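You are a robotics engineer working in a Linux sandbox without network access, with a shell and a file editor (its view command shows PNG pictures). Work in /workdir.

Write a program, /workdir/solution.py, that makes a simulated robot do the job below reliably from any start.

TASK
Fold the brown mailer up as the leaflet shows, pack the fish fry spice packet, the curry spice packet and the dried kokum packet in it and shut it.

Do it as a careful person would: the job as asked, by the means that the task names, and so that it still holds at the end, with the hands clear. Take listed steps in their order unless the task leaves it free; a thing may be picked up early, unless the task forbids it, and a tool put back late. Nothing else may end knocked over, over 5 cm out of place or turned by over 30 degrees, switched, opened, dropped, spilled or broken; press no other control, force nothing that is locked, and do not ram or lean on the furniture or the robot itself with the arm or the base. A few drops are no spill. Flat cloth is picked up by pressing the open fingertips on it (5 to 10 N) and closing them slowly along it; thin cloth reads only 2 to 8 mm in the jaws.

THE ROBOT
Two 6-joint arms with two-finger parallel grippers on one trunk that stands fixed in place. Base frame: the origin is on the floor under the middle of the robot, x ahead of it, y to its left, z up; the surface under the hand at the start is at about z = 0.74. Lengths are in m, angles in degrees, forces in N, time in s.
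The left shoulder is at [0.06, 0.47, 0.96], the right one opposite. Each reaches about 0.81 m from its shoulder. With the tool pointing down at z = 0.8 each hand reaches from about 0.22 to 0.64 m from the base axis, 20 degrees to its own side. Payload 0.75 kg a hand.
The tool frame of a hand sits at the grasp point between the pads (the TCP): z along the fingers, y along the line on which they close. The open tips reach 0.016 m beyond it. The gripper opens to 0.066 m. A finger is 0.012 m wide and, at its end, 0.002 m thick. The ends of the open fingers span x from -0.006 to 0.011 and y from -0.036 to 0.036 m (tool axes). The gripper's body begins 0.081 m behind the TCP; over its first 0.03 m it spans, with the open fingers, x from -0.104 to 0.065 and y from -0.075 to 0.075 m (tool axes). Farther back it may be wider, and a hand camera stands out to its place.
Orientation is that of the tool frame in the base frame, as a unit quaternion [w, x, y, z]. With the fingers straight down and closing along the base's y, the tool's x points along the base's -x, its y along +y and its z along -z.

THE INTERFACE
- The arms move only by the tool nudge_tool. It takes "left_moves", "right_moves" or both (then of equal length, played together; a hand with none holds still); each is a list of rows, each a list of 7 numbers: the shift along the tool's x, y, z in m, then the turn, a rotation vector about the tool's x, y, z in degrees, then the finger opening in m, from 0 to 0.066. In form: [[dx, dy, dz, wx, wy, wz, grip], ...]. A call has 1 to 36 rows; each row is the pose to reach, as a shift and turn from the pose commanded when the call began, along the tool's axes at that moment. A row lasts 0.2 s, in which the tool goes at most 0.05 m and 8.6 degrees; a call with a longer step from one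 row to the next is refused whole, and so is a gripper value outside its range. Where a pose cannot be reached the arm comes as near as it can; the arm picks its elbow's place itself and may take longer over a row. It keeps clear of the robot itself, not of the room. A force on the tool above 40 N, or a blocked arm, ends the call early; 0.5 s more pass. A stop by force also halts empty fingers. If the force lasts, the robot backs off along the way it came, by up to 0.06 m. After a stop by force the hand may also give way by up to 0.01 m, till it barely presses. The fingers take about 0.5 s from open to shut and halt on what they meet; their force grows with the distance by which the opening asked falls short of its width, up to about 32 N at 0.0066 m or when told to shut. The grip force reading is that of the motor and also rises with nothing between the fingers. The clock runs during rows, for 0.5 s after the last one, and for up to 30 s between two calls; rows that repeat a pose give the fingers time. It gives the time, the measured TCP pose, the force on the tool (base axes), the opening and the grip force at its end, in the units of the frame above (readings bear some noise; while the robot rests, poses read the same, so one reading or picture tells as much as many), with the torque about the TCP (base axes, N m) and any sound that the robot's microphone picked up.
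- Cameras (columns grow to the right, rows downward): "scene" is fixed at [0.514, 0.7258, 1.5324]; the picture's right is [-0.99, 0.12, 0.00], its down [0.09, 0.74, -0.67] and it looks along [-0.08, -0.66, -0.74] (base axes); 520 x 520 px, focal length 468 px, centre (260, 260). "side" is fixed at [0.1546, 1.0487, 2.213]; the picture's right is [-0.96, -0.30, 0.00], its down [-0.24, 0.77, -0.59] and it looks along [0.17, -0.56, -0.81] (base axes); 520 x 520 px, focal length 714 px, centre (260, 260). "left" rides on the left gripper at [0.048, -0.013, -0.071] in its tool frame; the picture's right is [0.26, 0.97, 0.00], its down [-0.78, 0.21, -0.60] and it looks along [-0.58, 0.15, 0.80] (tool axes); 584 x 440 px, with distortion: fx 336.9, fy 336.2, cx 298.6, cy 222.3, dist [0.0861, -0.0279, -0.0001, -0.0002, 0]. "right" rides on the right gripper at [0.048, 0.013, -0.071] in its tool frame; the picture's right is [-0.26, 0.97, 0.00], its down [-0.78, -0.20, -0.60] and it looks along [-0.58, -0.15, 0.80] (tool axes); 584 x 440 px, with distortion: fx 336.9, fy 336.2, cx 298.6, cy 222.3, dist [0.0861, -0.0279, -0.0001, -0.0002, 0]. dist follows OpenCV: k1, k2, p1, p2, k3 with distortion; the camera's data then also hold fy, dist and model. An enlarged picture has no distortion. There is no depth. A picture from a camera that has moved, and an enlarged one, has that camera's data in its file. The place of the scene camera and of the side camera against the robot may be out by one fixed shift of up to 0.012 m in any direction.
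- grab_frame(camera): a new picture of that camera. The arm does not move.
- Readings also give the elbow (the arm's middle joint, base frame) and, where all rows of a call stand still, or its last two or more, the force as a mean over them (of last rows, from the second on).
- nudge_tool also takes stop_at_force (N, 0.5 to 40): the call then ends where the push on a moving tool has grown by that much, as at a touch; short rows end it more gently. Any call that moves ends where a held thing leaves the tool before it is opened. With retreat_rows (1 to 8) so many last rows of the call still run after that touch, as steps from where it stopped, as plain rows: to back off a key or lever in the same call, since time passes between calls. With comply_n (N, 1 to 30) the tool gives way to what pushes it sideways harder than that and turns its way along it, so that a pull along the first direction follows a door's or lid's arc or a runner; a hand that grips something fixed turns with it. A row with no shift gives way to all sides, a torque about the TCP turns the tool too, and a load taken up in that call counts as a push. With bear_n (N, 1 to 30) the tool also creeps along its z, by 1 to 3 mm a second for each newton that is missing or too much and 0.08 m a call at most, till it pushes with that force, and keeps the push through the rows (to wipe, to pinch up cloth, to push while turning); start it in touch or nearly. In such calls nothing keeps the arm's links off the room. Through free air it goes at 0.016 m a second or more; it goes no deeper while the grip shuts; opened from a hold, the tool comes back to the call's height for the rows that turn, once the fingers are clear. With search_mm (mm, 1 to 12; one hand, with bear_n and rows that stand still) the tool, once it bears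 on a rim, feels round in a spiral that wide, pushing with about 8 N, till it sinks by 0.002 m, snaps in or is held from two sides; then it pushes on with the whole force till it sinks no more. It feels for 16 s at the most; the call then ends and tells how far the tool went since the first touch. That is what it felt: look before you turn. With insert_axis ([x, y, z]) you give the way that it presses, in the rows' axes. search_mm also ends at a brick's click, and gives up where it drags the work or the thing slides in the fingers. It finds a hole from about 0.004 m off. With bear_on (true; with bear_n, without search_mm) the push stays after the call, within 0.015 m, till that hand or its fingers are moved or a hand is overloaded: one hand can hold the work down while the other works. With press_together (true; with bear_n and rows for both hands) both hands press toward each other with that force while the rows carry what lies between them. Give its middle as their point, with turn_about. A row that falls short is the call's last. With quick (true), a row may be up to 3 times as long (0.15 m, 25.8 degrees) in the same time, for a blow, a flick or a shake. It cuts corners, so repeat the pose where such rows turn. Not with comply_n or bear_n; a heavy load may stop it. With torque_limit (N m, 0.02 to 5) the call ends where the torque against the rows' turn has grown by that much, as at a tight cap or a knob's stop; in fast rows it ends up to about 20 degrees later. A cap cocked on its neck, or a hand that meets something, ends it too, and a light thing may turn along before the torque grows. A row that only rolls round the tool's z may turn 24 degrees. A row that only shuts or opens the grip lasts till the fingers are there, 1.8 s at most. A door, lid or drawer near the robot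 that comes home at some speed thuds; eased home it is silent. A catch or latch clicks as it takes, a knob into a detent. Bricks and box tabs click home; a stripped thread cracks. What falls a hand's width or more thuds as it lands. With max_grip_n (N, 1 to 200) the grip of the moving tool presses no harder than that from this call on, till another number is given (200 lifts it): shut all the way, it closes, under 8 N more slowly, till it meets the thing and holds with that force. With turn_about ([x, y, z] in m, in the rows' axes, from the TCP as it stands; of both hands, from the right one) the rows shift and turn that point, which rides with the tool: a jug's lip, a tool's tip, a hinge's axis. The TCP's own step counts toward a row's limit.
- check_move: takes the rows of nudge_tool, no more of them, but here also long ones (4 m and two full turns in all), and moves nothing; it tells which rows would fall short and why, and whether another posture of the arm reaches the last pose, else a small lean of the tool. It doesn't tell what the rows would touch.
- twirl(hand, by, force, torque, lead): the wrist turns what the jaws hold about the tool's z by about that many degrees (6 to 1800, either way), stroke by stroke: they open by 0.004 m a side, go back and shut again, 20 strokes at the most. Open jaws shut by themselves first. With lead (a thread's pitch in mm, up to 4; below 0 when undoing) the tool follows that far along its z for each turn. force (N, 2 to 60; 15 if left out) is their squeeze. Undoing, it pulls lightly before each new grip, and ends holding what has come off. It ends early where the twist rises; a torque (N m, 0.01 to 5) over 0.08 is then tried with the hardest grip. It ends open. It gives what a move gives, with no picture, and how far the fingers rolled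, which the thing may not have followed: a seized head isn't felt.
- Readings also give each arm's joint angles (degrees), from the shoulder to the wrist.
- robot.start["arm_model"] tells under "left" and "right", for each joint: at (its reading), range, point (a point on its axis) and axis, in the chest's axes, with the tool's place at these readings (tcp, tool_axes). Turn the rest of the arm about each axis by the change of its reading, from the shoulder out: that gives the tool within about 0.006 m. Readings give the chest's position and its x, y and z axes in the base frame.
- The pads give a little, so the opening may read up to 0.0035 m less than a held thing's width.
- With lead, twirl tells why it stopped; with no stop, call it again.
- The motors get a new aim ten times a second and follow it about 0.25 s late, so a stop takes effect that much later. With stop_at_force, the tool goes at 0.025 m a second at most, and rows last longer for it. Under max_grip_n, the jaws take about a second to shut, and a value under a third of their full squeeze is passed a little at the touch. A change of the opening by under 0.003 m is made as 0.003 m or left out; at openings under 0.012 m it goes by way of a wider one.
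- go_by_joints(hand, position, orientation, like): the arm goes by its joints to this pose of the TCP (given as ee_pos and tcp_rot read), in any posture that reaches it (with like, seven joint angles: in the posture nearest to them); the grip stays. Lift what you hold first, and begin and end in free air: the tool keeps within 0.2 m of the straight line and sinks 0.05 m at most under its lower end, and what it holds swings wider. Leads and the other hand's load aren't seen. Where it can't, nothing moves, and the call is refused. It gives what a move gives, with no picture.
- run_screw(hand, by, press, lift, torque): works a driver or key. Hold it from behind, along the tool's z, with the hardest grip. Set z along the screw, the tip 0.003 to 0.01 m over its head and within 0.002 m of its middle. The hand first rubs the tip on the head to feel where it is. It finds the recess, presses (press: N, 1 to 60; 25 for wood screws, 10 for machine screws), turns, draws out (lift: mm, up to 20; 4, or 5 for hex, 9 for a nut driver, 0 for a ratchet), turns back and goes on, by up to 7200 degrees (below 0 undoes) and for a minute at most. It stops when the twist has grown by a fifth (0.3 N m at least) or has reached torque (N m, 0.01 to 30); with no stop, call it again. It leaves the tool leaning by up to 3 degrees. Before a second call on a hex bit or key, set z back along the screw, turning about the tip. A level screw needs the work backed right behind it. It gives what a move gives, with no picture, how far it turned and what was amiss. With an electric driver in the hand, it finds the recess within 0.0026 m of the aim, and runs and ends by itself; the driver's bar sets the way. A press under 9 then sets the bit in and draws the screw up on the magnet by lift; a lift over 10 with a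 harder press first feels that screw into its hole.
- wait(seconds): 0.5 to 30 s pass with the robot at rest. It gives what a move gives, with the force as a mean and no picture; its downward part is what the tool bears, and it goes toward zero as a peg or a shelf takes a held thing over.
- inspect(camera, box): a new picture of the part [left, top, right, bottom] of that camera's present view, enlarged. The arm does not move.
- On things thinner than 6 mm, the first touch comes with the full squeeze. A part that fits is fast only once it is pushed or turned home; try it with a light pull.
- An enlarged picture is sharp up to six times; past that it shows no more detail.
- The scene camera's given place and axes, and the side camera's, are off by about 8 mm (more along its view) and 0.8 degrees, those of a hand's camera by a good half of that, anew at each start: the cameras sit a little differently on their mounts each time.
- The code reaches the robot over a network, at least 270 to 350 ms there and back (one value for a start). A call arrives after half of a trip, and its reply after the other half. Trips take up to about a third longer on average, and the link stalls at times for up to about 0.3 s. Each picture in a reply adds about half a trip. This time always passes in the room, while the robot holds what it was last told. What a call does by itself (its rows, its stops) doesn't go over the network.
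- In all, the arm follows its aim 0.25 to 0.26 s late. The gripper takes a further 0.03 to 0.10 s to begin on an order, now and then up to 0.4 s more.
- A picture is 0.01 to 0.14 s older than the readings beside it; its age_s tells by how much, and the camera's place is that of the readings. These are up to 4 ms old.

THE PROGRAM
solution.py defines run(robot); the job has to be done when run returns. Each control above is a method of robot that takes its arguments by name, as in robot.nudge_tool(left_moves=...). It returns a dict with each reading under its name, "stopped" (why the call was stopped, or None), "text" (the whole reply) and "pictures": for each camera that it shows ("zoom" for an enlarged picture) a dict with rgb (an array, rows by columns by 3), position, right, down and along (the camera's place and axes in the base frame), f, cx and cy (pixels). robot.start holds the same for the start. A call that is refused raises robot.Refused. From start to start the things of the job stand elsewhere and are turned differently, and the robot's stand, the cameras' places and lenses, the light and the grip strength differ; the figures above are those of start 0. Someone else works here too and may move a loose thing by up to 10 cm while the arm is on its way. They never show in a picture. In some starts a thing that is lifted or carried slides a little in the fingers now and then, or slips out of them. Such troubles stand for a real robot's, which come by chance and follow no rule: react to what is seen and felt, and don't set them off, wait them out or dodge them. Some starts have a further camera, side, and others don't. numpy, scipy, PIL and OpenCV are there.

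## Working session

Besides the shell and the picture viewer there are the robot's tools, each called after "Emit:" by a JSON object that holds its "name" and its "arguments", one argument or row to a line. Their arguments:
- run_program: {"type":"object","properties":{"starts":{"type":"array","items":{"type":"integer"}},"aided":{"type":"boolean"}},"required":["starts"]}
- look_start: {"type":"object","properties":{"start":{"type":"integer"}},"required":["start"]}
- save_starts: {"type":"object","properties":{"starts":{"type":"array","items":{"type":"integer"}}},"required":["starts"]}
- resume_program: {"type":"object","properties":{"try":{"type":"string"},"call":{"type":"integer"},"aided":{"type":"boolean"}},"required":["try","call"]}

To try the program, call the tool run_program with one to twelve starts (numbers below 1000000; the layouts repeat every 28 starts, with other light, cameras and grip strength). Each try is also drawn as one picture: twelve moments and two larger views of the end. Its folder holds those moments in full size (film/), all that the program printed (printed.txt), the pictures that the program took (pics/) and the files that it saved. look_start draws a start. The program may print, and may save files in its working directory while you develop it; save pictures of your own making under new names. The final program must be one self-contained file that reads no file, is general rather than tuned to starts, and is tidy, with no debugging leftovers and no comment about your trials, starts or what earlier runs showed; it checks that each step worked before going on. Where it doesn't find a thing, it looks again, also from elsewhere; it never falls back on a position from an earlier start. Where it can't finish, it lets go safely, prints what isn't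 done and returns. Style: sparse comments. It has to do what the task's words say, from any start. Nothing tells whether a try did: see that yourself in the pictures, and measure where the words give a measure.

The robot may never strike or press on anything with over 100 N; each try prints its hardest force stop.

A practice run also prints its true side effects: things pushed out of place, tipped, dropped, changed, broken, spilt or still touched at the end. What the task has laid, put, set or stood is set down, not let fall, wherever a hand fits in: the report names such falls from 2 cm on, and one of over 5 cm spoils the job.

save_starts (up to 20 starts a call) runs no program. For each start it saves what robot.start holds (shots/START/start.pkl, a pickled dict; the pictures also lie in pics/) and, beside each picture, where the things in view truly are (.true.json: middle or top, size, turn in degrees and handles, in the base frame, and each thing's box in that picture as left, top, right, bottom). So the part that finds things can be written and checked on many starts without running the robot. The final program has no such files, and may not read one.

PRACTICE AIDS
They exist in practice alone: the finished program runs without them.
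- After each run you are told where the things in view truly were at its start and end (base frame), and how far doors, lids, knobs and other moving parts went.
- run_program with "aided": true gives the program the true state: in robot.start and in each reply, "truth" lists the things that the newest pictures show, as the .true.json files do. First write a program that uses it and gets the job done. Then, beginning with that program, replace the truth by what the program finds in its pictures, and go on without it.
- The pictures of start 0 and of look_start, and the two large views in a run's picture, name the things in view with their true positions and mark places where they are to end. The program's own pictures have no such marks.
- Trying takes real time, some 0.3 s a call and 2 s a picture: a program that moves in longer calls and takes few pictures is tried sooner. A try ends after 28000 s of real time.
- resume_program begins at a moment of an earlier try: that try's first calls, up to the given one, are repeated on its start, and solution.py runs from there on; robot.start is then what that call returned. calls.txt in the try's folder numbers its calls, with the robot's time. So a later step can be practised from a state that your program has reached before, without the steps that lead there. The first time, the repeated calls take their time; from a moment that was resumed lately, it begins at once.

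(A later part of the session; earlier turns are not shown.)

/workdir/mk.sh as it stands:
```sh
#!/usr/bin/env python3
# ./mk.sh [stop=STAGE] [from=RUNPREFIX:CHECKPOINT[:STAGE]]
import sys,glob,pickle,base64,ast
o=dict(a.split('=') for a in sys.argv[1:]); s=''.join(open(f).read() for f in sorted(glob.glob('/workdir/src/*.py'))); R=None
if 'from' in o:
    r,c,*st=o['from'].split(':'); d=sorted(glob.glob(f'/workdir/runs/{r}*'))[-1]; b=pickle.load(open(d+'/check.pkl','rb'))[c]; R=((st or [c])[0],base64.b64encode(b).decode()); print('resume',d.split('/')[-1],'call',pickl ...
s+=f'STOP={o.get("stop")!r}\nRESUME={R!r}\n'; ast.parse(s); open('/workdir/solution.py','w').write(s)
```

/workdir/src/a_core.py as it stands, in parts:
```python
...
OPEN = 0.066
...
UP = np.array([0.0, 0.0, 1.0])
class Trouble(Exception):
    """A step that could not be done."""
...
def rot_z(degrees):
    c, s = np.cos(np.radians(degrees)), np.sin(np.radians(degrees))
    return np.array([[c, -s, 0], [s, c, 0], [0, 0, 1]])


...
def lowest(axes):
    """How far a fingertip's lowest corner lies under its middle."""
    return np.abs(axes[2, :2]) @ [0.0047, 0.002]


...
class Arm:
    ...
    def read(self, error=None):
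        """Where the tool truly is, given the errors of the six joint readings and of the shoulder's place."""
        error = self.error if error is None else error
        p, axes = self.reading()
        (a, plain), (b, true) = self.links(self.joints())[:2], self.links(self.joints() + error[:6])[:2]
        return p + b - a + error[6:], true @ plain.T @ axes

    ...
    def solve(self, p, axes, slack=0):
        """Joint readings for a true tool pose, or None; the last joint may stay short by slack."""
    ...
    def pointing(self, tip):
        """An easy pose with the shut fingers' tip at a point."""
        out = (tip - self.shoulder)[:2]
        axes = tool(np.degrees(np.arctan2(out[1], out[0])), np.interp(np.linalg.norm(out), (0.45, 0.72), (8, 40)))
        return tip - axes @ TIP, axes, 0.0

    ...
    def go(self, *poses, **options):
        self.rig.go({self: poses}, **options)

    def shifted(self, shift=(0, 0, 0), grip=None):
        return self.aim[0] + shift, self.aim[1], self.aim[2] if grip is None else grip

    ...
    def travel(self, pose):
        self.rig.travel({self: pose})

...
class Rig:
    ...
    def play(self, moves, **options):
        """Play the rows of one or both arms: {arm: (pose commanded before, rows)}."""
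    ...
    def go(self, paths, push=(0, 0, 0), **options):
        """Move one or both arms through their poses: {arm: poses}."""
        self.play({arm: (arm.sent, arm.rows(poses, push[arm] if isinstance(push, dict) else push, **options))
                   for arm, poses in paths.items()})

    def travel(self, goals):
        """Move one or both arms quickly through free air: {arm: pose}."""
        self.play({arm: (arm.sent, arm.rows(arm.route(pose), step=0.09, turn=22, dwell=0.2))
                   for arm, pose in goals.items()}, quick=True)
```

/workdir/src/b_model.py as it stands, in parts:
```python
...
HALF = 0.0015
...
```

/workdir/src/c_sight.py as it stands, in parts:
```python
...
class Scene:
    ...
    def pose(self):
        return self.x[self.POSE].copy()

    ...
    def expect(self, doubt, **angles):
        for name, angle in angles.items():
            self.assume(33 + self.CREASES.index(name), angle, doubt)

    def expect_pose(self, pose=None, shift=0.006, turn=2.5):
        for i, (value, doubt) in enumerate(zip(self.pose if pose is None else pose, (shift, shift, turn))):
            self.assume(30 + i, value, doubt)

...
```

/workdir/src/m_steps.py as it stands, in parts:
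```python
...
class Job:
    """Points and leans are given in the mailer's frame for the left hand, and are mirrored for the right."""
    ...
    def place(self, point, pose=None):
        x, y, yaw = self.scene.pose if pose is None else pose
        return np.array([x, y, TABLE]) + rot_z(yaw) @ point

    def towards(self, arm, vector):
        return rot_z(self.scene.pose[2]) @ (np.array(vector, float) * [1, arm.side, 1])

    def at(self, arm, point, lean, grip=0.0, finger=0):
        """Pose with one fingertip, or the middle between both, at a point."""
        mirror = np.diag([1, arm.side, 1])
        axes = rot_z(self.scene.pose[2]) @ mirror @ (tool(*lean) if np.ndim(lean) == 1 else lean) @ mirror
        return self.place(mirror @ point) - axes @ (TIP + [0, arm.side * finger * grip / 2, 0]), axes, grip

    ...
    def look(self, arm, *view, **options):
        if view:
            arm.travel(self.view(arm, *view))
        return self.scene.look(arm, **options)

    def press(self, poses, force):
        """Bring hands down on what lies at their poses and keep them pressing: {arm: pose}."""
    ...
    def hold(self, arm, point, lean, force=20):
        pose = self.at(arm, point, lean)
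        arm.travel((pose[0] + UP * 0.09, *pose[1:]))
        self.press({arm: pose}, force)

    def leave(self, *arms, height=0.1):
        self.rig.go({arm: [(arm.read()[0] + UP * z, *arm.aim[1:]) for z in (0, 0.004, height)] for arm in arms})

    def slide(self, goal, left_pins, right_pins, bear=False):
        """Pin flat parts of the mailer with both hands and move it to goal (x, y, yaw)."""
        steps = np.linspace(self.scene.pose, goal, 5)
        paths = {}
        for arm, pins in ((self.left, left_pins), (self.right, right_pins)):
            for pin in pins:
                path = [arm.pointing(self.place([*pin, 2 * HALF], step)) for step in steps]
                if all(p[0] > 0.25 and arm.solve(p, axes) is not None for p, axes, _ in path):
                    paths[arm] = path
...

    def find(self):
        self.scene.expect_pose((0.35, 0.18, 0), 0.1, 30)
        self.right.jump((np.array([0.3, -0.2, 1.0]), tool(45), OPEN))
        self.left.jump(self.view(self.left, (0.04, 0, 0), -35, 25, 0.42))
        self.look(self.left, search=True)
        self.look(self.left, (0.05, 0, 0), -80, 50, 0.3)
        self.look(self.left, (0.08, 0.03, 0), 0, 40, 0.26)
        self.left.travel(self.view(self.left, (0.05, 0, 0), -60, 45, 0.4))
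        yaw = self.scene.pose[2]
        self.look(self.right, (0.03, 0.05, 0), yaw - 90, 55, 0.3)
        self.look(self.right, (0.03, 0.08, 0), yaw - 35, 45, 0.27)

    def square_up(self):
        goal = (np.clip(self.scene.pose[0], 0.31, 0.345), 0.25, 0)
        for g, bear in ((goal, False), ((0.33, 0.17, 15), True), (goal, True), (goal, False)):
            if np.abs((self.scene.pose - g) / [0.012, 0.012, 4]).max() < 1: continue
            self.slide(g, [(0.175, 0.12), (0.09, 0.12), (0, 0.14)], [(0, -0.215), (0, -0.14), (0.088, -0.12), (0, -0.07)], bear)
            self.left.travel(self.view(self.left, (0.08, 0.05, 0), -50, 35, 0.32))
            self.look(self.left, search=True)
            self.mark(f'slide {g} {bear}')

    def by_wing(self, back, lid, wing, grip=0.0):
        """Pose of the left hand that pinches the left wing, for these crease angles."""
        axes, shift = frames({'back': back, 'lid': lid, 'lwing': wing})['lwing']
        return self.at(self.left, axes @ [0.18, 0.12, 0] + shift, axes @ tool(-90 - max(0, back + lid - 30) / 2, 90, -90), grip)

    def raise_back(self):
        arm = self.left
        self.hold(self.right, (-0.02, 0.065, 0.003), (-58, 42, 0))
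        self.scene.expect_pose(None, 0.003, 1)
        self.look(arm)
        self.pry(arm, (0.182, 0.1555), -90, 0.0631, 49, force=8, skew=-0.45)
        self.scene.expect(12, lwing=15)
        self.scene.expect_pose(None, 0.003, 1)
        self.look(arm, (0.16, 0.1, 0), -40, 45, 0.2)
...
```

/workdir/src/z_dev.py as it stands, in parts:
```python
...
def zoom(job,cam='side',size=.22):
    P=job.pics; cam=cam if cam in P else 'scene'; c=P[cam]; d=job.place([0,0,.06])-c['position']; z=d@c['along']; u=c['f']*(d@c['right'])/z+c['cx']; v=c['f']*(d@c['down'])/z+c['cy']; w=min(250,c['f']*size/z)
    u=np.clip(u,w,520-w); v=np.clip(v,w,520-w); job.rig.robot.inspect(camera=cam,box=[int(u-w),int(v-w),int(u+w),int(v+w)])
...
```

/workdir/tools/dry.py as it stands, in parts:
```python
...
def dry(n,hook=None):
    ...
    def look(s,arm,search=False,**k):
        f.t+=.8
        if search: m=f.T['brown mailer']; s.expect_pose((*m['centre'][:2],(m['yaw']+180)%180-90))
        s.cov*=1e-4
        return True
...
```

View /workdir/start0/pics/000_scene.png

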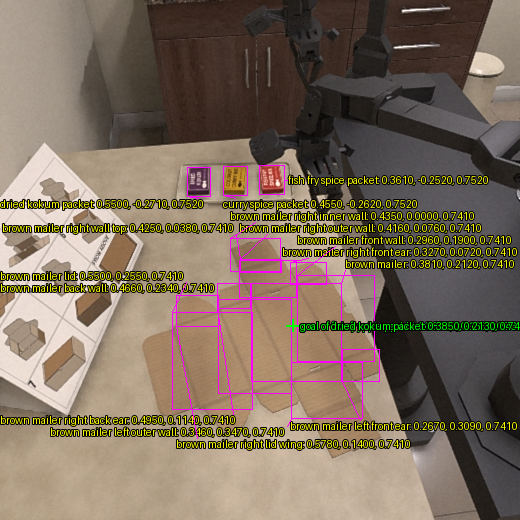

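```bash
cd /workdir && for s in 3 12; do grep -E "^(5[6-9]|6[0-7]) " runs/020_start$s/log.txt | sed 's/  */ /g'; echo; done; ls old tools; cat tools/model.py
```

```text
57 87s l [538 387 834] [4 4 2] F [-4 1 0] w65.5 | 347 250 -1 0/0 
58 88s l [536 386 773] [2 3 3] F [2 0 1] w65.5 | 347 250 -1 0/0 
59 90s l [533 385 762] [-1 3 0] F [-1 0 9] w65.3 | 347 250 -1 0/0 
60 91s l [532 373 762] [-2 -1 0] F [ 4 10 3] w66.1 | 348 249 -1 -1/0 
61 94s l [517 329 803] [-15 -22 -7] F [ 0 0 -2] w65.5 | 348 249 -1 -1/0 
62 95s l [534 385 822] [2 4 3] F [ 4 0 -2] w65.5 | 348 249 -1 -1/0 
63 97s l [443 389 826] [-3 1 -1] F [ 3 -1 -2] w65.5 | 348 249 -1 -1/0 
65 99s l [532 419 814] [-2 3 2] F [-4 -1 0] w39.4 | 348 249 -1 -1/0 
66 101s l [531 370 773] [-2 -1 1] F [ 5 1 -2] w39.4 | 348 249 -1 -1/0 
67 103s l [531 370 774] [-2 -1 1] F [ 4 2 -2] w0.0 | 348 249 -1 -1/0 

57 86s l [499 385 834] [3 0 3] F [-3 0 2] w65.7 | 299 248 -1 0/0 
58 88s l [496 385 773] [0 0 3] F [1 1 1] w65.7 | 299 248 -1 0/0 
59 89s l [493 386 761] [-3 1 -1] F [-1 1 6] w65.5 | 299 248 -1 0/0 
60 91s l [492 378 761] [-4 1 0] F [-2 10 9] w65.9 | 299 248 -1 0/0 
61 93s l [490 355 810] [-2 -1 1] F [4 5 2] w65.9 | 299 248 -1 0/0 lwing=49
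62 94s l [492 390 820] [0 3 1] F [ 3 1 -2] w65.7 | 299 248 -1 0/0 lwing=21
63 96s l [406 391 827] [-2 1 -1] F [ 2 -1 -2] w65.7 | 299 248 -1 0/0 lwing=21
65 98s l [493 420 814] [-1 2 2] F [-3 -1 1] w39.7 | 299 248 -1 0/0 lwing=21
66 100s l [493 374 773] [-1 0 1] F [ 2 1 -2] w39.7 | 299 248 -1 0/0 lwing=26
67 102s l [494 374 773] [0 1 1] F [4 0 0] w1.7 | 299 248 -1 0/0 lwing=45

old:
base0.py
base1.py
e1.py
e2.py
e3.py
kin0.py
mot.py

tools:
b.py
dry.py
lay.py
model.py
mont.py
ortho.py
plot.py
sv.py
top.py
v.py
import sys; sys.path.insert(0,'/workdir/tools')
from b import *
from PIL import Image, ImageDraw
def _panels():
    P={'base':(None,None,None,[(-.0515,-.103),(.0515,-.103),(.0515,.103),(-.0515,.103)])}
    rect=lambda x0,x1,y0,y1:[(x0,y0),(x1,y0),(x1,y1),(x0,y1)]
    P['front']=('base',(-.0515,0),(0,1),rect(-.125,-.0515,-.1,.1))
    P['back']=('base',(.0515,0),(0,-1),rect(.0515,.125,-.1,.1))
    P['lid']=('back',(.125,0),(0,-1),rect(.125,.224,-.0924,.0924))
    P['tuck']=('lid',(.224,0),(0,-1),[(.224,-.088),(.272,-.088),(.286,-.082),(.292,-.068),(.292,.068),(.286,.082),(.272,.088),(.224,.088)])
    for n,s in (('l',1),('r',-1)):
        m=lambda Q,k=1:[(k*x,s*y) for x,y in Q]
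        ear=[(.0545,.1),(.1225,.1),(.1225,.12),(.105,.148),(.0545,.148)]
        P[n+'fe']=('front',(0,s*.1),(s,0),m(ear,-1)); P[n+'be']=('back',(0,s*.1),(s,0),m(ear))
        P[n+'out']=('base',(0,s*.1032),(s,0),m(rect(-.053,.053,.1032,.1763)))
        P[n+'top']=(n+'out',(0,s*.1763),(s,0),m(rect(-.049,.049,.1763,.1833)))
        P[n+'in']=(n+'top',(0,s*.1833),(s,0),m([(-.049,.1833),(.049,.1833),(.0465,.2555),(-.0465,.2555)]))
        P[n+'wing']=('lid',(0,s*.0924),(s,0),m([(.127,.0924),(.217,.0924),(.194,.156),(.17,.155),(.143,.126)]))
    return P
PANELS=_panels()
def frames(A):
    F={}
    for n,(par,piv,ax,poly) in PANELS.items():
        if par is None: F[n]=(np.eye(3),np.array([0,0,.0015])); continue
        R,t=F[par]; Q=Rv(np.radians(A.get(n,0))*np.array([*ax,0.])); p=np.array([*piv,0.])
        F[n]=(R@Q,t+R@(p-Q@p))
    return F
def _hp(poly):
    V=np.array(poly); E=np.roll(V,-1,0)-V; N=np.c_[E[:,1],-E[:,0]]; N/=np.linalg.norm(N,axis=1)[:,None]
    if (N@(V.mean(0))-(N*V).sum(1)).max()>0: N=-N
    return N,(N*V).sum(1)
HP={n:_hp(p[3]) for n,p in PANELS.items()}
def pdist(X,F,n):
    R,t=F[n]; L=(X-t)@R; N,c=HP[n]; d=(L[...,:2]@N.T-c).max(-1); z=np.abs(L[...,2])-.0015
    return np.where((d<0)&(z<0),np.maximum(d,z),np.hypot(np.maximum(d,0),np.maximum(z,0)))
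def _box(x,y,z,h):
    ax=[np.linspace(a,b,int(np.ceil((b-a)/h))+1) for a,b in(x,y,z)]; G=np.stack(np.meshgrid(*ax,indexing='ij'),-1).reshape(-1,3)
    on=sum((G[:,i]==ax[i][0])|(G[:,i]==ax[i][-1]) for i in range(3))
    return G[on>=2]
def cloud(w,hand='left',h=.005):
    P=[];S=[]
    for s in np.arange(0,.0971,h*.8):
        x0,x1=-.006-.316*min(s,.076),.006+.276*min(s,.076); y0,y1=w/2+.052*s,w/2+.002+.36*min(s,.065)
        for k in(1,-1):
            for x in(x0,(x0+x1)/2,x1):
                for y in(y0,y1): P.append([x,k*y,.016-s]); S.append(s)
    cy=-.013*SIDE[hand]
    B=np.vstack([_box((-.025,.025),(-.075,.075),(-.107,-.081),h),_box((-.04,.03),(-.035,.035),(-.14,-.107),h*1.5),_box((-.108,-.06),(-.022,.022),(-.14,-.09),h),_box((-.06,-.03),(-.022,.022),(-.14,-.11),h*1.5),_box((.04,.065),(cy-.018,cy+.018),(-.097,-.071),h),_box((-.03,.03),(-.035,.035),(-.225,-.14),h*2)])
    return np.vstack([P,B]),np.r_[S,np.full(len(B),.1)]
def clear(p,R,w,A,hand='left',skip=.012,only=None):
    C,S=cloud(w,hand); X=p+C@R.T; F=frames(A); X=X[S>=skip]
    d={n:pdist(X,F,n).min() for n in PANELS}; d['table']=X[:,2].min()
    return d
def show(scenes,out='/workdir/view/m1.png',views=((0,0),(90,0),(0,90)),px=220,k=520,c=(0,0,.1)):
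    im=Image.new('RGB',(px*len(scenes),px*len(views)),'white'); D=ImageDraw.Draw(im)
    for i,(A,hands,*lab) in enumerate(scenes):
        F=frames(A)
        for j,(az,el) in enumerate(views):
            V=Rz(az)@Ry(el); f=lambda X:[(i*px+px/2-k*q[1],j*px+px/2-k*q[2]) for q in (np.atleast_2d(X)-c)@V]
            for n,pp in PANELS.items():
                R,t=F[n]; Q=f(np.c_[pp[3],np.zeros(len(pp[3]))]@R.T+t); D.line(Q+Q[:1],fill=(160,90,0))
            for p,R,w,h in hands:
                for u,v in f(p+cloud(w,h)[0]@R.T): D.point((u,v),fill=(0,0,200) if h=='left' else (0,120,0))
        if lab: D.text((i*px+3,3),str(lab[0]),fill='black')
    im.save(out)
def plan(way,hand,c,yaw,azs=range(-180,180,15),tilts=range(0,71,10),rolls=range(-180,180,45),cap=.02,lam=.00004,ign=()):
    """way: (tip point in box frame, tip offset y, opening, angles, ignored panels)"""
    G=[(a,t,r) for a in azs for t in tilts for r in rolls if t>0 or a==list(azs)[0] or (a-list(azs)[0])<45]
    Rs=np.array([tool(*g) for g in G]); M=Rz(yaw); cost=[]; Q=[]; info=[]
    for P,y,w,A,ig in way:
        C,S=cloud(w,hand,.008); keep=S>=.008; sl=np.arange(.002,.05,.002); C=np.vstack([C[keep]-[0,y,.016],np.outer(sl,[0,0,-1])]); S=np.r_[S[keep],sl]; F=frames(A)
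        q=[ik(hand,np.array(c)+M@(np.array(P)-R@[0,y,.016]),M@R) for R in Rs]; ok=np.array([x is not None and 12<x[4]<115 and abs(x[5])<160 and abs(x[3])<160 and x[2]>20 for x in q])
        X=(np.array(P)+np.einsum('gij,nj->gni',Rs[ok],C)).astype('f4'); allow=np.clip(S/.1,.05,1)
        d=X[...,2]/allow; W=X@M.T+c
        d=np.minimum(d,np.maximum(W[...,0]-.18,W[...,2]-.83)/allow)
        d=np.minimum(d,(.62+.4*X[...,2]-W[...,0])/allow)
        for n in PANELS:
            d=np.minimum(d,pdist(X,F,n)/allow+(S<.09)*(n in ig))
        cl=np.full(len(G),-9.); cl[ok]=d.min(1); info.append(cl)
        cost.append(np.where(ok,np.maximum(cap-cl,0)**2/cap,9)); Q.append(np.array([x if x is not None else np.zeros(6) for x in q]))
    acc=cost[0]; back=[]
    for i in range(1,len(way)):
        T=lam*np.sqrt(((Q[i][:,None]-Q[i-1][None])**2).sum(-1)); tot=acc[None]+T+T*T/.004; back.append(tot.argmin(1)); acc=tot.min(1)+cost[i]
    j=acc.argmin(); path=[j]
    for b in back[::-1]: j=b[j]; path.append(j)
    path=path[::-1]
    for i,j in enumerate(path): print(np.array(way[i][0]).round(3),G[j],'clr %.0f best %.0f'%(info[i][j]*1e3,info[i].max()*1e3),Q[i][j].round(0))
    return [G[j] for j in path]
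def on(A,n,x,y,z=0):
    R,t=frames(A)[n]; return R@[x,y,z]+t
```

```bash
cd /workdir && for r in 018_start3 019_start3 019_start12; do grep -B5 -A1 "pried" runs/$r/log.txt | grep -v '##' | sed 's/  */ /g'; grep -h "self.pry\|self.hold" runs/$r/solution.py; done
```

```text
25 40s l [512 370 839] [-1 -3 7] F [-4 0 0] w66.1 | 371 192 -1 16/0 
26 41s l [515 369 779] [ 1 -4 7] F [0 0 2] w66.1 | 371 192 -1 16/0 
27 42s l [510 369 762] [-4 -4 1] F [-3 1 1] w66.1 | 371 192 -1 16/0 
28 44s l [514 326 771] [ -2 -39 8] F [-1 1 1] w66.1 | 371 191 -1 15/0 
29 46s l [514 281 822] [ -6 -24 3] F [ 0 0 -2] w66.1 | 371 191 -1 15/0 
30 48s l [516 332 836] [ 4 -2 7] F [ 4 -2 -1] w66.1 | 371 191 -1 15/0 
        self.hold(self.right, (-0.02, 0.065, 0.003), (-58, 42, 0))
        self.pry(arm, (0.182, 0.1555), -90, 0.0631, 49)
26 41s l [501 379 833] [-1 -2 1] F [-4 0 0] w66.1 | 357 200 -1 15/0 
27 42s l [502 381 774] [ 0 -1 2] F [ 3 -1 1] w66.1 | 357 199 -1 15/0 
28 44s l [499 382 762] [-2 0 0] F [-1 0 9] w65.9 | 357 199 -1 15/0 
29 45s l [509 367 763] [ 5 -7 2] F [-1 8 1] w66.1 | 360 198 -1 13/0 
30 48s l [508 325 806] [ -7 -21 -5] F [ 0 -1 -2] w66.1 | 363 197 -1 12/0 
31 49s l [507 376 822] [1 1 1] F [ 3 -1 -2] w66.1 | 363 197 -1 12/0 
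        self.hold(self.right, (-0.02, 0.065, 0.003), (-58, 42, 0))
        self.pry(arm, (0.182, 0.1555), -90, 0.0631, 49)
        self.hold(self.right, (-0.02, 0.065, 0.003), (-58, 42, 0))
        self.pry(arm, (0.182, 0.1555), -90, 0.0631, 49)
```

```bash
cd /workdir && cat > src/x_exp.py <<'E'


def fine_pry(self, arm, edge, heading, length, angle, roll=-90, force=9, skew=0, tilt=10):
    lean, finger = (heading, tilt, roll), -np.sign(roll)
    inward = rot_z(heading)[:, 0]
    edge = np.array([*edge, 0])
    outside = edge - inward * 0.008
    arm.go(self.at(arm, outside + UP * 0.03, lean, OPEN, finger)) if np.linalg.norm(arm.aim[0]-self.place(edge))<.08 else arm.travel(self.at(arm, outside + UP * 0.07, lean, OPEN, finger))
    self.press({arm: self.at(arm, outside, lean, OPEN, finger)}, 5)
    aside, inward = self.towards(arm, np.cross(UP, inward) * skew * force), self.towards(arm, inward)
    p, axes, _ = self.at(arm, edge, lean, OPEN, finger)
    p[2] = arm.read()[0][2]
    arm.go((p, axes, OPEN), push=inward * force + aside - UP * 3, step=0.004)
    p = arm.read()[0]
    arm.aim = (p, axes, OPEN)
    for a in np.radians([0, 4, 8, 14, 20]):
        arm.go((p + length * (inward * (1 - np.cos(a)) + UP * np.sin(a)), axes, OPEN), push=force * (inward * np.cos(a) - UP * np.sin(a)) + aside)
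    self.mark(f'pried {force} {skew} {tilt}')
    arm.go(arm.shifted(-inward * 0.004), arm.shifted(-inward * 0.03 + UP * 0.01))


def exp(self):
    arm = self.left
    self.hold(self.right, (0.09, 0.12, 0.003), (-58, 42, 0))
    self.scene.expect_pose(None, 0.003, 1)
    self.look(arm)
    for k in (dict(force=8, skew=-.45), dict(force=8), dict(force=5), dict(force=6, tilt=0)):
        fine_pry(self, arm, (0.182, 0.1555), -90, 0.0631, 49, **k)


Job.STAGES += (exp,)
E
./mk.sh from=020_start3:raise_back:exp
```

```text
resume 020_start3 call 52
```

Emit:
{"name": "resume_program", "arguments": {
  "try": "020_start3",
  "call": 52,
  "aided": true
}}

```text
start 3: the program ran to its end; ended at 134 s after 44 calls; force stops 0; side effects: spice mailer right back ear is still touched; picture: runs/021_start3/film.png
truly, at the start (base frame, m): brown mailer middle [0.4, 0.159, 0.741], turned -69.0 degrees; fish fry spice packet middle [0.419, -0.285, 0.752], turned -94.0 degrees; brown mailer inside top [0.404, 0.16, 0.743], turned -69.0 degrees; curry spice packet middle [0.513, -0.296, 0.752], turned -101.0 degrees; dried kokum packet middle [0.607, -0.308, 0.752], turned -95.0 degrees; brown mailer front wall middle [0.318, 0.127, 0.741], turned to -0.0 degrees (shut 90.0, open 0.0); brown mailer right front ear middle [0.364, 0.013, 0.741], turned to -0.0 degrees (shut 90.0, open 0.0); brown mailer right outer wall middle [0.451, 0.028, 0.741], turned to -0.0 degrees (shut 90.0, open 0.0); brown mailer left front ear middle [0.275, 0.242, 0.741], turned to -0.0 degrees (shut 90.0, open 0.0); brown mailer back wall middle [0.482, 0.191, 0.741], turned to -0.0 degrees (shut 90.0, open 0.0); brown mailer right wall top middle [0.465, -0.009, 0.741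], turned to 0.0 degrees (shut 90.0, open 0.0); brown mailer left outer wall middle [0.349, 0.289, 0.741], turned to -0.0 degrees (shut 90.0, open 0.0); brown mailer right back ear middle [0.525, 0.076, 0.741], turned to 0.0 degrees (shut 90.0, open 0.0); brown mailer right inner wall middle [0.479, -0.045, 0.741], turned to 0.0 degrees (shut 90.0, open 0.0); brown mailer left wall top middle [0.335, 0.326, 0.741], turned to 0.0 degrees (shut 90.0, open 0.0); brown mailer left back ear middle [0.436, 0.305, 0.741], turned to 0.0 degrees (shut 90.0, open 0.0)
truly, at the end (base frame, m): brown mailer middle [0.35, 0.25, 0.742], turned -92.0 degrees; fish fry spice packet middle [0.419, -0.285, 0.752], turned -94.0 degrees; brown mailer inside top [0.354, 0.25, 0.743], turned -92.0 degrees; curry spice packet middle [0.513, -0.296, 0.752], turned -101.0 degrees; dried kokum packet middle [0.607, -0.308, 0.752], turned -95.0 degrees; brown mailer right back ear middle [0.433, 0.125, 0.741], turned to -0.1 degrees (shut 90.0, open 0.0); brown mailer left lid wing middle [0.526, 0.364, 0.747], turned to 10.3 degrees (shut 90.0, open 0.0); brown mailer right lid wing middle [0.52, 0.127, 0.743], turned to 1.4 degrees (shut 90.0, open 0.0); brown mailer right outer wall middle [0.346, 0.11, 0.742], turned to 0.5 degrees (shut 90.0, open 0.0); brown mailer right wall top middle [0.345, 0.07, 0.742], turned to -0.0 degrees (shut 90.0, open 0.0); brown mailer left back ear middle [0.439, 0.37, 0.742], turned to 0.2 degrees (shut 90.0, open 0.0); brown mailer right inner wall middle [0.344, 0.031, 0.743], turned to 0.0 degrees (shut 90.0, open 0.0); brown mailer back wall middle [0.438, 0.248, 0.742], turned to -0.0 degrees (shut 90.0, open 0.0); brown mailer lid middle [0.524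, 0.245, 0.742], turned to 0.6 degrees (shut 90.0, open 0.0); brown mailer tuck flap middle [0.607, 0.243, 0.743], turned to 0.2 degrees (shut 90.0, open 0.0); brown mailer right front ear middle [0.26, 0.13, 0.742], turned to 1.3 degrees (shut 90.0, open 0.0)
truly, parts that move: brown mailer front wall turns from 90 (shut) to 0 (open) degrees: -0 at the start, -0 to 0.1 on the way, 0.1 at the end; brown mailer right front ear turns from 90 (shut) to 0 (open) degrees: -0 at the start, -0 to 1.3 on the way, 1.3 at the end; brown mailer right outer wall turns from 90 (shut) to 0 (open) degrees: -0 at the start, -0 to 0.5 on the way, 0.5 at the end; brown mailer left front ear turns from 90 (shut) to 0 (open) degrees: -0 at the start, -0 to -0 on the way, 0 at the end; brown mailer back wall turns from 90 (shut) to 0 (open) degrees: -0 at the start, -0 to -0 on the way, -0 at the end; brown mailer right wall top turns from 90 (shut) to 0 (open) degrees: 0 at the start, -0.1 to 0 on the way, -0 at the end; brown mailer left outer wall turns from 90 (shut) to 0 (open) degrees: -0 at the start, -0 to 0.1 on the way, -0 at the end; brown mailer right back ear turns from 90 (shut) to 0 (open) degrees: 0 at the start, -0.2 to 0 on the way, -0.1 at the end
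```

```bash
cd /workdir; ./lg 1 021
```

```text
## 52 79s >> exp
53 81s r [439 120 846] [5 -2 0] F [-2 -5 0] w0.0 | 347 250 -1 0/0 
54 83s r [437 119 766] [3 -3 -2] F [-4 -5 1] w0.0 | 347 250 -1 0/0 
55 84s r [437 118 762] [3 -4 2] F [4 5 20] w0.0 | 347 250 0 0/0 
## 56 look l 138 2 -0 -.2
57 86s l [537 387 834] [3 4 2] F [-4 0 0] w65.5 | 347 250 0 0/0 
58 88s l [536 386 773] [2 3 3] F [1 0 1] w65.5 | 347 250 0 0/0 
59 89s l [534 387 762] [-1 4 0] F [-2 1 9] w65.3 | 347 250 0 0/0 
60 91s l [532 374 762] [-2 -1 0] F [2 10 3] w66.1 | 347 250 0 -1/0 
61 92s l [530 374 764] [-2 0 2] F [9 9 -2] w66.1 | 347 249 0 0/0 
62 93s l [529 374 768] [-3 1 1] F [8 10 -2] w66.1 | 346 249 0 0/0 lwing=5
63 94s l [528 374 771] [-4 1 0] F [6 10 -3] w66.1 | 346 249 0 0/0 lwing=7
64 95s l [527 374 776] [-5 2 -1] F [5 9 -1] w66.1 | 345 248 0 0/0 lwing=13
65 96s l [527 372 782] [-5 2 -2] F [3 9 -1] w66.1 | 345 248 0 0/0 lwing=18
## 65 pried 8 -.45 10 | 345 248 0 0/0 lwing=18
66 98s l [532 400 794] [0 0 1] F [4 1 -2] w65.5 | 345 248 0 0/0 lwing=4
67 99s l [532 380 791] [-2 -2 0] F [-4 1 0] w65.5 | 345 248 0 0/0 lwing=4
68 100s l [533 380 770] [-2 -2 0] F [1 0 1] w65.5 | 345 248 0 0/0 lwing=4
69 101s l [531 380 762] [-4 -3 0] F [1 -1 8] w65.2 | 345 248 0 0/0 lwing=4
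70 103s l [533 374 762] [-1 -1 0] F [-2 10 1] w66.1 | 346 248 0 0/0 lwing=4
71 104s l [533 373 762] [0 0 0] F [4 8 -2] w66.1 | 346 249 0 0/0 lwing=4
72 105s l [533 373 768] [0 -1 2] F [5 7 -2] w66.1 | 347 248 0 0/0 lwing=9
73 106s l [533 372 772] [0 -1 1] F [4 8 -1] w66.1 | 346 248 0 0/0 lwing=12
74 108s l [533 371 777] [0 -1 0] F [4 7 -1] w66.1 | 346 248 0 0/0 lwing=17
75 109s l [533 368 784] [0 -2 1] F [2 8 -1] w66.1 | 346 248 0 0/0 lwing=24
## 75 pried 8 0 10 | 346 248 0 0/0 lwing=24
76 110s l [535 403 793] [2 3 0] F [4 0 -1] w65.5 | 347 248 0 0/0 lwing=8
77 111s l [534 381 792] [-1 -2 1] F [-4 0 0] w65.5 | 347 248 0 0/0 lwing=8
78 112s l [535 381 771] [0 -1 1] F [1 -1 1] w65.5 | 347 248 0 0/0 lwing=8
79 114s l [532 382 762] [-2 -1 0] F [-1 1 8] w65.3 | 347 248 0 0/0 lwing=8
80 115s l [533 372 762] [-1 -3 0] F [-5 6 3] w66.1 | 347 249 0 0/0 lwing=8
81 116s l [534 372 763] [1 0 1] F [0 6 -2] w66.1 | 347 249 0 -1/0 lwing=8
82 117s l [536 370 769] [2 -2 2] F [0 4 -1] w66.1 | 348 249 0 -1/0 lwing=14
83 118s l [536 369 773] [3 -3 3] F [4 4 -2] w66.1 | 348 249 0 -1/0 lwing=18
84 120s l [536 367 778] [3 -3 1] F [2 4 -3] w66.1 | 348 249 0 -1/0 lwing=23
85 121s l [536 365 784] [2 -3 0] F [3 4 -2] w66.1 | 348 249 0 -1/0 lwing=27
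## 85 pried 5 0 10 | 348 249 0 -1/0 lwing=27
86 122s l [536 399 795] [3 1 1] F [5 0 -1] w65.5 | 348 249 0 -1/0 lwing=10
87 123s l [535 376 786] [1 -4 0] F [-5 1 1] w65.5 | 348 249 0 -1/0 lwing=10
88 124s l [536 377 764] [1 -2 0] F [1 -1 1] w65.5 | 348 249 0 -1/0 lwing=10
89 126s l [534 378 759] [0 -2 3] F [-2 1 11] w65.3 | 348 249 -1 -1/0 
90 127s l [533 369 760] [-1 -3 1] F [0 6 -1] w66.1 | 348 249 0 -1/0 lwing=7
91 128s l [534 368 762] [1 -1 2] F [0 6 -2] w66.1 | 349 250 0 -1/0 lwing=9
92 130s l [535 367 767] [2 -2 3] F [2 5 -1] w66.1 | 349 250 0 -1/0 lwing=14
93 131s l [535 366 771] [2 -2 3] F [2 5 0] w66.1 | 350 250 0 -2/0 lwing=17
94 132s l [535 363 777] [2 -4 2] F [2 5 0] w66.1 | 350 250 0 -2/0 lwing=23
95 133s l [535 360 784] [2 -5 3] F [3 4 0] w66.1 | 350 250 0 -2/0 lwing=30
## 95 pried 6 0 0 | 350 250 0 -2/0 lwing=30
96 134s l [532 397 790] [-1 2 -2] F [5 0 -3] w65.5 | 350 250 0 -2/0 lwing=10
## 96 134s >> end
```

```bash
cd /workdir && wc old/*; ls runs; cat old/e3.py | cut -c1-220 | head -90
```

```text
   39   146  2254 old/base0.py
   89   353  5193 old/base1.py
   31    86  1544 old/e1.py
   12    34   631 old/e2.py
   42    96  2302 old/e3.py
   25    60  1181 old/kin0.py
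   39   118  2027 old/mot.py
  277   893 15132 total
003_start10
004_start11
005_start11
006_start11
007_start11
007_start3
008_start11
009_start11
010_start11
011_start11
012_start11
013_start11
014_start11
015_start11
016_start11
017_start12
017_start3
018_start12
018_start3
019_start12
019_start3
020_start12
020_start3
021_start3
def main(g):
    L,Rr=Arm(g,'left'),Arm(g,'right')
    def W(x,y,z):
        c,yaw=g.frame(); return c+Rz(yaw)@[x,y,z]
    def st(tag):
        c,yaw=g.frame(); t=Rz(-yaw)@(L.read()[0]+L.read()[1]@[0.0025,.033,.016]-c)
        note(g.n,tag,(t*1000).round(1),L.force(),'|',c[:2],yaw,g.angles())
    RH=tool(75,35,0)
    Rr.jump(tip(W(0,-.06,.06),RH),RH)
    Rr.to(tip(W(0,-.06,.015),RH),grip=0,hold=2)
    Rr.touch(); Rr.by([0,0,0],F=[0,0,-16])
    def lift(x,y,r,amax,n,push,tilt=10):
        yaw=g.frame()[1]; M=Rz(yaw); R=M@Rx(-tilt)@DOWN
        T=lambda p: tip(p,R,.033)
        L.to(T(W(x,y+.008,.08)),R,grip=.066,F=[0,0,0]); g.snap('left')
        L.to(T(W(x,y+.008,.01))); L.touch()
        L.to(np.r_[T(W(x,y,0))[:2],L.want[0][2]],F=M@[0,-push,-2],step=.004)
        p0=L.read()[0]; L.want=(p0,R); P=[]
        for a in np.linspace(0,amax,n+1)[1:]:
            t=np.radians(a)
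            P+=L.rows([(p0+M@[0,r*(np.cos(t)-1),r*np.sin(t)],None)],F=M@[0,-push*np.cos(t),-push*np.sin(t)])
        g.play({'left':P}); st(f'arc {amax}'); g.snap('left')
        L.by(M@[0,.004,.0],F=[0,0,0]); L.by(M@[0,.02,.03]); st('free')
    def sweep(x,y0,rho,a0,a1,wait=0):
        yaw=g.frame()[1]; M=Rz(yaw); R=M@Rx(-25)@DOWN
        def at(a,r=rho):
            t=np.radians(a); return tip(W(x,y0+r*np.cos(t)+.0025*np.sin(t),max(.004,.0015+r*np.sin(t)-.002*np.cos(t))),R,-.002)
        L.go([(at(a0,rho+.03)+[0,0,.03],R),(at(a0,rho+.03),R)],grip=0)
        L.go([(at(a),R) for a in np.linspace(a0,a1,int((a1-a0)/10)+1)],hold=0)
        if wait:
            for i in range(int(np.ceil(wait/30))): g.rec('wait',g.robot.wait(seconds=min(wait,30)),['left'])
            st(f'held {wait}')
        L.go([(at(a1-20),R),(at(a1-40),R),(at(a1-60,rho+.03),R),(at(a1-60,rho+.03)+[0,0,.04],R)],hold=0); st('free')
    L.jump([.38,.25,.9],tool(0))
    lift(-.082,.148,.048,60,8,10)
    for w in (5,10,15,30,60,120): sweep(-.082,.1,.04,5,90,w)
    lift(.082,.148,.048,60,8,10)
    for w in (10,20,60): sweep(.082,.1,.04,5,135,w)
    yaw=g.frame()[1]; M=Rz(yaw); R=M@DOWN
    L.go([(tip(W(.082,.07,.08),R),R),(tip(W(.082,.07,.025),R),R),(tip(W(.082,.125,.025),R),R)]); st('back')
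    L.go([(tip(W(.082,.07,.025),R),R),(tip(W(.082,.07,.1),R),R)]); st('free')
    g.rec('wait',g.robot.wait(seconds=30),['left']); st('later')
```

```bash
cd /workdir && rm src/x_exp.py && python3 - <<'E'
s=open('src/m_steps.py').read()
a=s.index('    def slide(self'); b=s.index('    def find(self)')
s=s[:a]+'''    def slide(self, goal, left_pins, right_pins):
        """Pin flat parts of the mailer with both hands and move it to goal (x, y, yaw)."""
        start = self.scene.pose
        steps = np.linspace(start, start + 1.1 * (goal - start), 5)
        paths = {}
        for arm, pins in ((self.left, left_pins), (self.right, right_pins)):
            for pin in pins:
                path = [arm.pointing(self.place([*pin, 2 * HALF], step)) for step in steps]
                if all(p[0] > 0.25 and arm.solve(p, axes) is not None for p, axes, _ in path):
                    paths[arm] = path
                    break
            else:
                raise Trouble('the mailer is out of reach')
        self.rig.travel({arm: (path[0][0] + UP * 0.09, *path[0][1:]) for arm, path in paths.items()})
        self.press({arm: path[0] for arm, path in paths.items()}, 9)
        moves = {arm: (arm.sent, []) for arm in paths}
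        heights = {arm: arm.read()[0][2] - path[0][0][2] - lowest(path[0][1]) for arm, path in paths.items()}
        for i in range(5):
            for arm, path in paths.items():
                p, axes, grip = path[i]
                way = (path[max(i, 1)][0] - path[max(i, 1) - 1][0]) * [1, 1, 0]
                moves[arm][1].extend(arm.rows([(p + UP * (heights[arm] + lowest(axes)), axes, grip)], step=0.01,
                                              push=9 * (0.55 * way / (np.linalg.norm(way) + 0.002) - UP), dwell=0.2))
            count = max(len(rows) for _, rows in moves.values())
            for _, rows in moves.values():
                rows.extend(rows[-1:] * (count - len(rows)))
        self.rig.play(moves)
        self.leave(*paths)
        self.scene.expect_pose(goal, 0.005 + 0.15 * np.linalg.norm((goal - start)[:2]), 2 + 0.15 * abs(goal - start)[2])

    def near(self, goal):
        return np.abs((self.scene.pose - goal) / [0.012, 0.01, 4]).max() < 1

    def pry(self, arm, edge, heading, length, angle, roll=-90, force=6):
        """Press an open fingertip against the free edge of a flat panel and lift it by friction."""
        lean, finger = (heading, 8, roll), -np.sign(roll)
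        inward = rot_z(heading)[:, 0]
        edge = np.array([*edge, 0])
        outside = edge - inward * 0.008
        arm.travel(self.at(arm, outside + UP * 0.07, lean, OPEN, finger))
        self.press({arm: self.at(arm, outside, lean, OPEN, finger)}, 5)
        inward = self.towards(arm, inward)
        p, axes, _ = self.at(arm, edge, lean, OPEN, finger)
        p[2] = arm.read()[0][2]
        arm.go((p, axes, OPEN), push=inward * force - UP * 3, step=0.004)
        p = arm.read()[0]
        arm.aim, start, rows = (p, axes, OPEN), arm.sent, []
        for a in np.radians(np.arange(0, angle + 1, 7)):
            rows += arm.rows([(p + length * (inward * (1 - np.cos(a)) + UP * np.sin(a)), axes, OPEN)],
                             push=force * (inward * np.cos(a) - UP * np.sin(a)))
        self.rig.play({arm: (start, rows)})
        self.mark('pried')  #dev
        arm.go(arm.shifted(-inward * 0.004 + UP * 0.002), arm.shifted(-inward * 0.03 + UP * 0.02))

'''+s[b:]
a=s.index('    def square_up(self'); b=s.index('    def by_wing(self')
s=s[:a]+'''    def square_up(self):
        goal = np.array([np.clip(self.scene.pose[0], 0.31, 0.345), 0.25, 0])
        for _ in range(4):
            if self.near(goal):
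                return
            self.slide(goal, [(0.175, 0.12), (0.09, 0.12), (0, 0.14)], [(0, -0.215), (0, -0.14), (0.088, -0.12), (0, -0.07)])
            self.look(self.left, (0.08, 0.05, 0), -50, 35, 0.32, search=True)

'''+s[b:]
a=s.index('    def raise_back(self')
s=s[:a]+'''    def lift_wing(self):
        self.hold(self.right, (0.09, 0.12, 0.003), (-58, 42, 0))
        self.scene.expect_pose(None, 0.003, 1)
        self.look(self.left)
        self.pry(self.left, (0.182, 0.1555), -90, 0.0631, 49)
        self.scene.expect(12, lwing=15)
        self.leave(self.right, height=0.03)
        self.hold(self.right, (-0.02, 0.065, 0.003), (-58, 42, 0))
        self.scene.expect_pose(None, 0.003, 1)
        self.look(self.left, (0.16, 0.1, 0), -40, 45, 0.2)

    def raise_back(self):
        arm = self.left
        p, axes, grip = self.by_wing(0, 0, 45, 0.04)
        away = self.towards(arm, (0, 0.045, 0))
        arm.travel((p + away + UP * 0.04, axes, grip))
        arm.go((p + away, axes, grip), (p, axes, grip), step=0.015)
        arm.go((p, axes, 0.0), dwell=0.4)
        self.mark('pinched')  #dev
        for angles in ((20, 0, 40), (40, -20, 32), (65, -40, 26), (90, -55, 18), (115, -62, 8), (135, -66, -2), (150, -68, -12), (160, -70, -20)):
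            arm.go(self.by_wing(*angles), step=0.02)
            self.mark(str(angles))  #dev
        zoom(self)  #dev
        arm.go(arm.aim, dwell=6)
        self.mark('held')  #dev
        arm.go(*(self.by_wing(*angles) for angles in ((140, -62, -15), (120, -55, -10), (100, -45, -10), (87, -35, -5))), step=0.02)
        arm.go(arm.shifted(grip=0.04))
        arm.go(arm.shifted(self.towards(arm, (0, 0.07, 0.03))))
        self.scene.expect(10, back=86, lid=-35, lwing=0)
        self.scene.expect_pose()
        self.leave(self.right)
        self.look(arm, (0.05, 0.03, 0.06), -60, 55, 0.3)
        zoom(self)  #dev

    def move_out(self):
        goal = np.array([0.38, 0.25, -8])
        for _ in range(3):
            if self.near(goal):
                return
            self.slide(goal, [(0, 0.225)], [(0, -0.215)])
            self.look(self.left, (0, 0.03, 0.03), -60, 45, 0.3)

    STAGES = (find, square_up, lift_wing, raise_back, move_out)
'''
open('src/m_steps.py','w').write(s)
E
./mk.sh && python3 tools/dry.py all
```

```text
0 68 calls 144 s  10x LEAN right 11.5 -57.0 [0.5  0.12 0.75]
1 31 calls 79 s FAILED Trouble('the right hand cannot reach [0.53 0.14 0.85]') [('lift_wing', 770), ('hold', 684), ('travel', 195), ('travel', 239), ('route', 184), ('nearest', 140)]
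4 33 calls 77 s FAILED Trouble('the right hand cannot reach [0.43 0.15 0.77]') [('lift_wing', 770), ('hold', 685), ('press', 675), ('go', 234), ('rows', 172), ('command', 150), ('nearest', 140)] 4x LEAN right 11.0 -66.0 [0.43 0.16 0.75]
6 42 calls 94 s FAILED Trouble('the right hand cannot reach [0.33 0.21 0.77]') [('lift_wing', 776), ('hold', 685), ('press', 674), ('go', 234), ('rows', 172), ('command', 150), ('nearest', 140)] 3x LEAN right 11.5 66.0 [0.33 0.22 0.78]
7 62 calls 136 s FAILED Trouble('the mailer is out of reach') [('move_out', 808), ('slide', 702)]
9 68 calls 162 s  1x LEAN right 3.5 131.0 [ 0.38 -0.07  0.83]
10 62 calls 128 s FAILED Trouble('the mailer is out of reach') [('move_out', 808), ('slide', 702)] 8x LEAN right 6.5 -47.0 [0.46 0.14 0.75]
11 68 calls 167 s  4x LEAN right 6.0 149.0 [ 0.32 -0.02  0.85]
15 62 calls 140 s FAILED Trouble('the mailer is out of reach') [('move_out', 808), ('slide', 702)] 4x LEAN right 7.0 -163.0 [0.27 0.01 0.85]
16 62 calls 143 s FAILED Trouble('the mailer is out of reach') [('move_out', 808), ('slide', 702)] 9x LEAN left 6.0 -83.0 [0.5  0.29 0.89]
20 68 calls 144 s  6x LEAN right 5.5 -43.0 [0.49 0.11 0.75]
23 32 calls 78 s FAILED Trouble('the right hand cannot reach [0.43 0.16 0.77]') [('lift_wing', 770), ('hold', 685), ('press', 674), ('go', 234), ('rows', 172), ('command', 150), ('nearest', 140)] 3x LEAN right 8.5 49.0 [0.44 0.17 0.78]
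```

```bash
cd /workdir && sed -i "s/        if search: m=f.T/        if search and not hasattr(f,'found'): f.found=1; m=f.T/" tools/dry.py && python3 tools/dry.py all
```

```text
0 50 calls 104 s 
```

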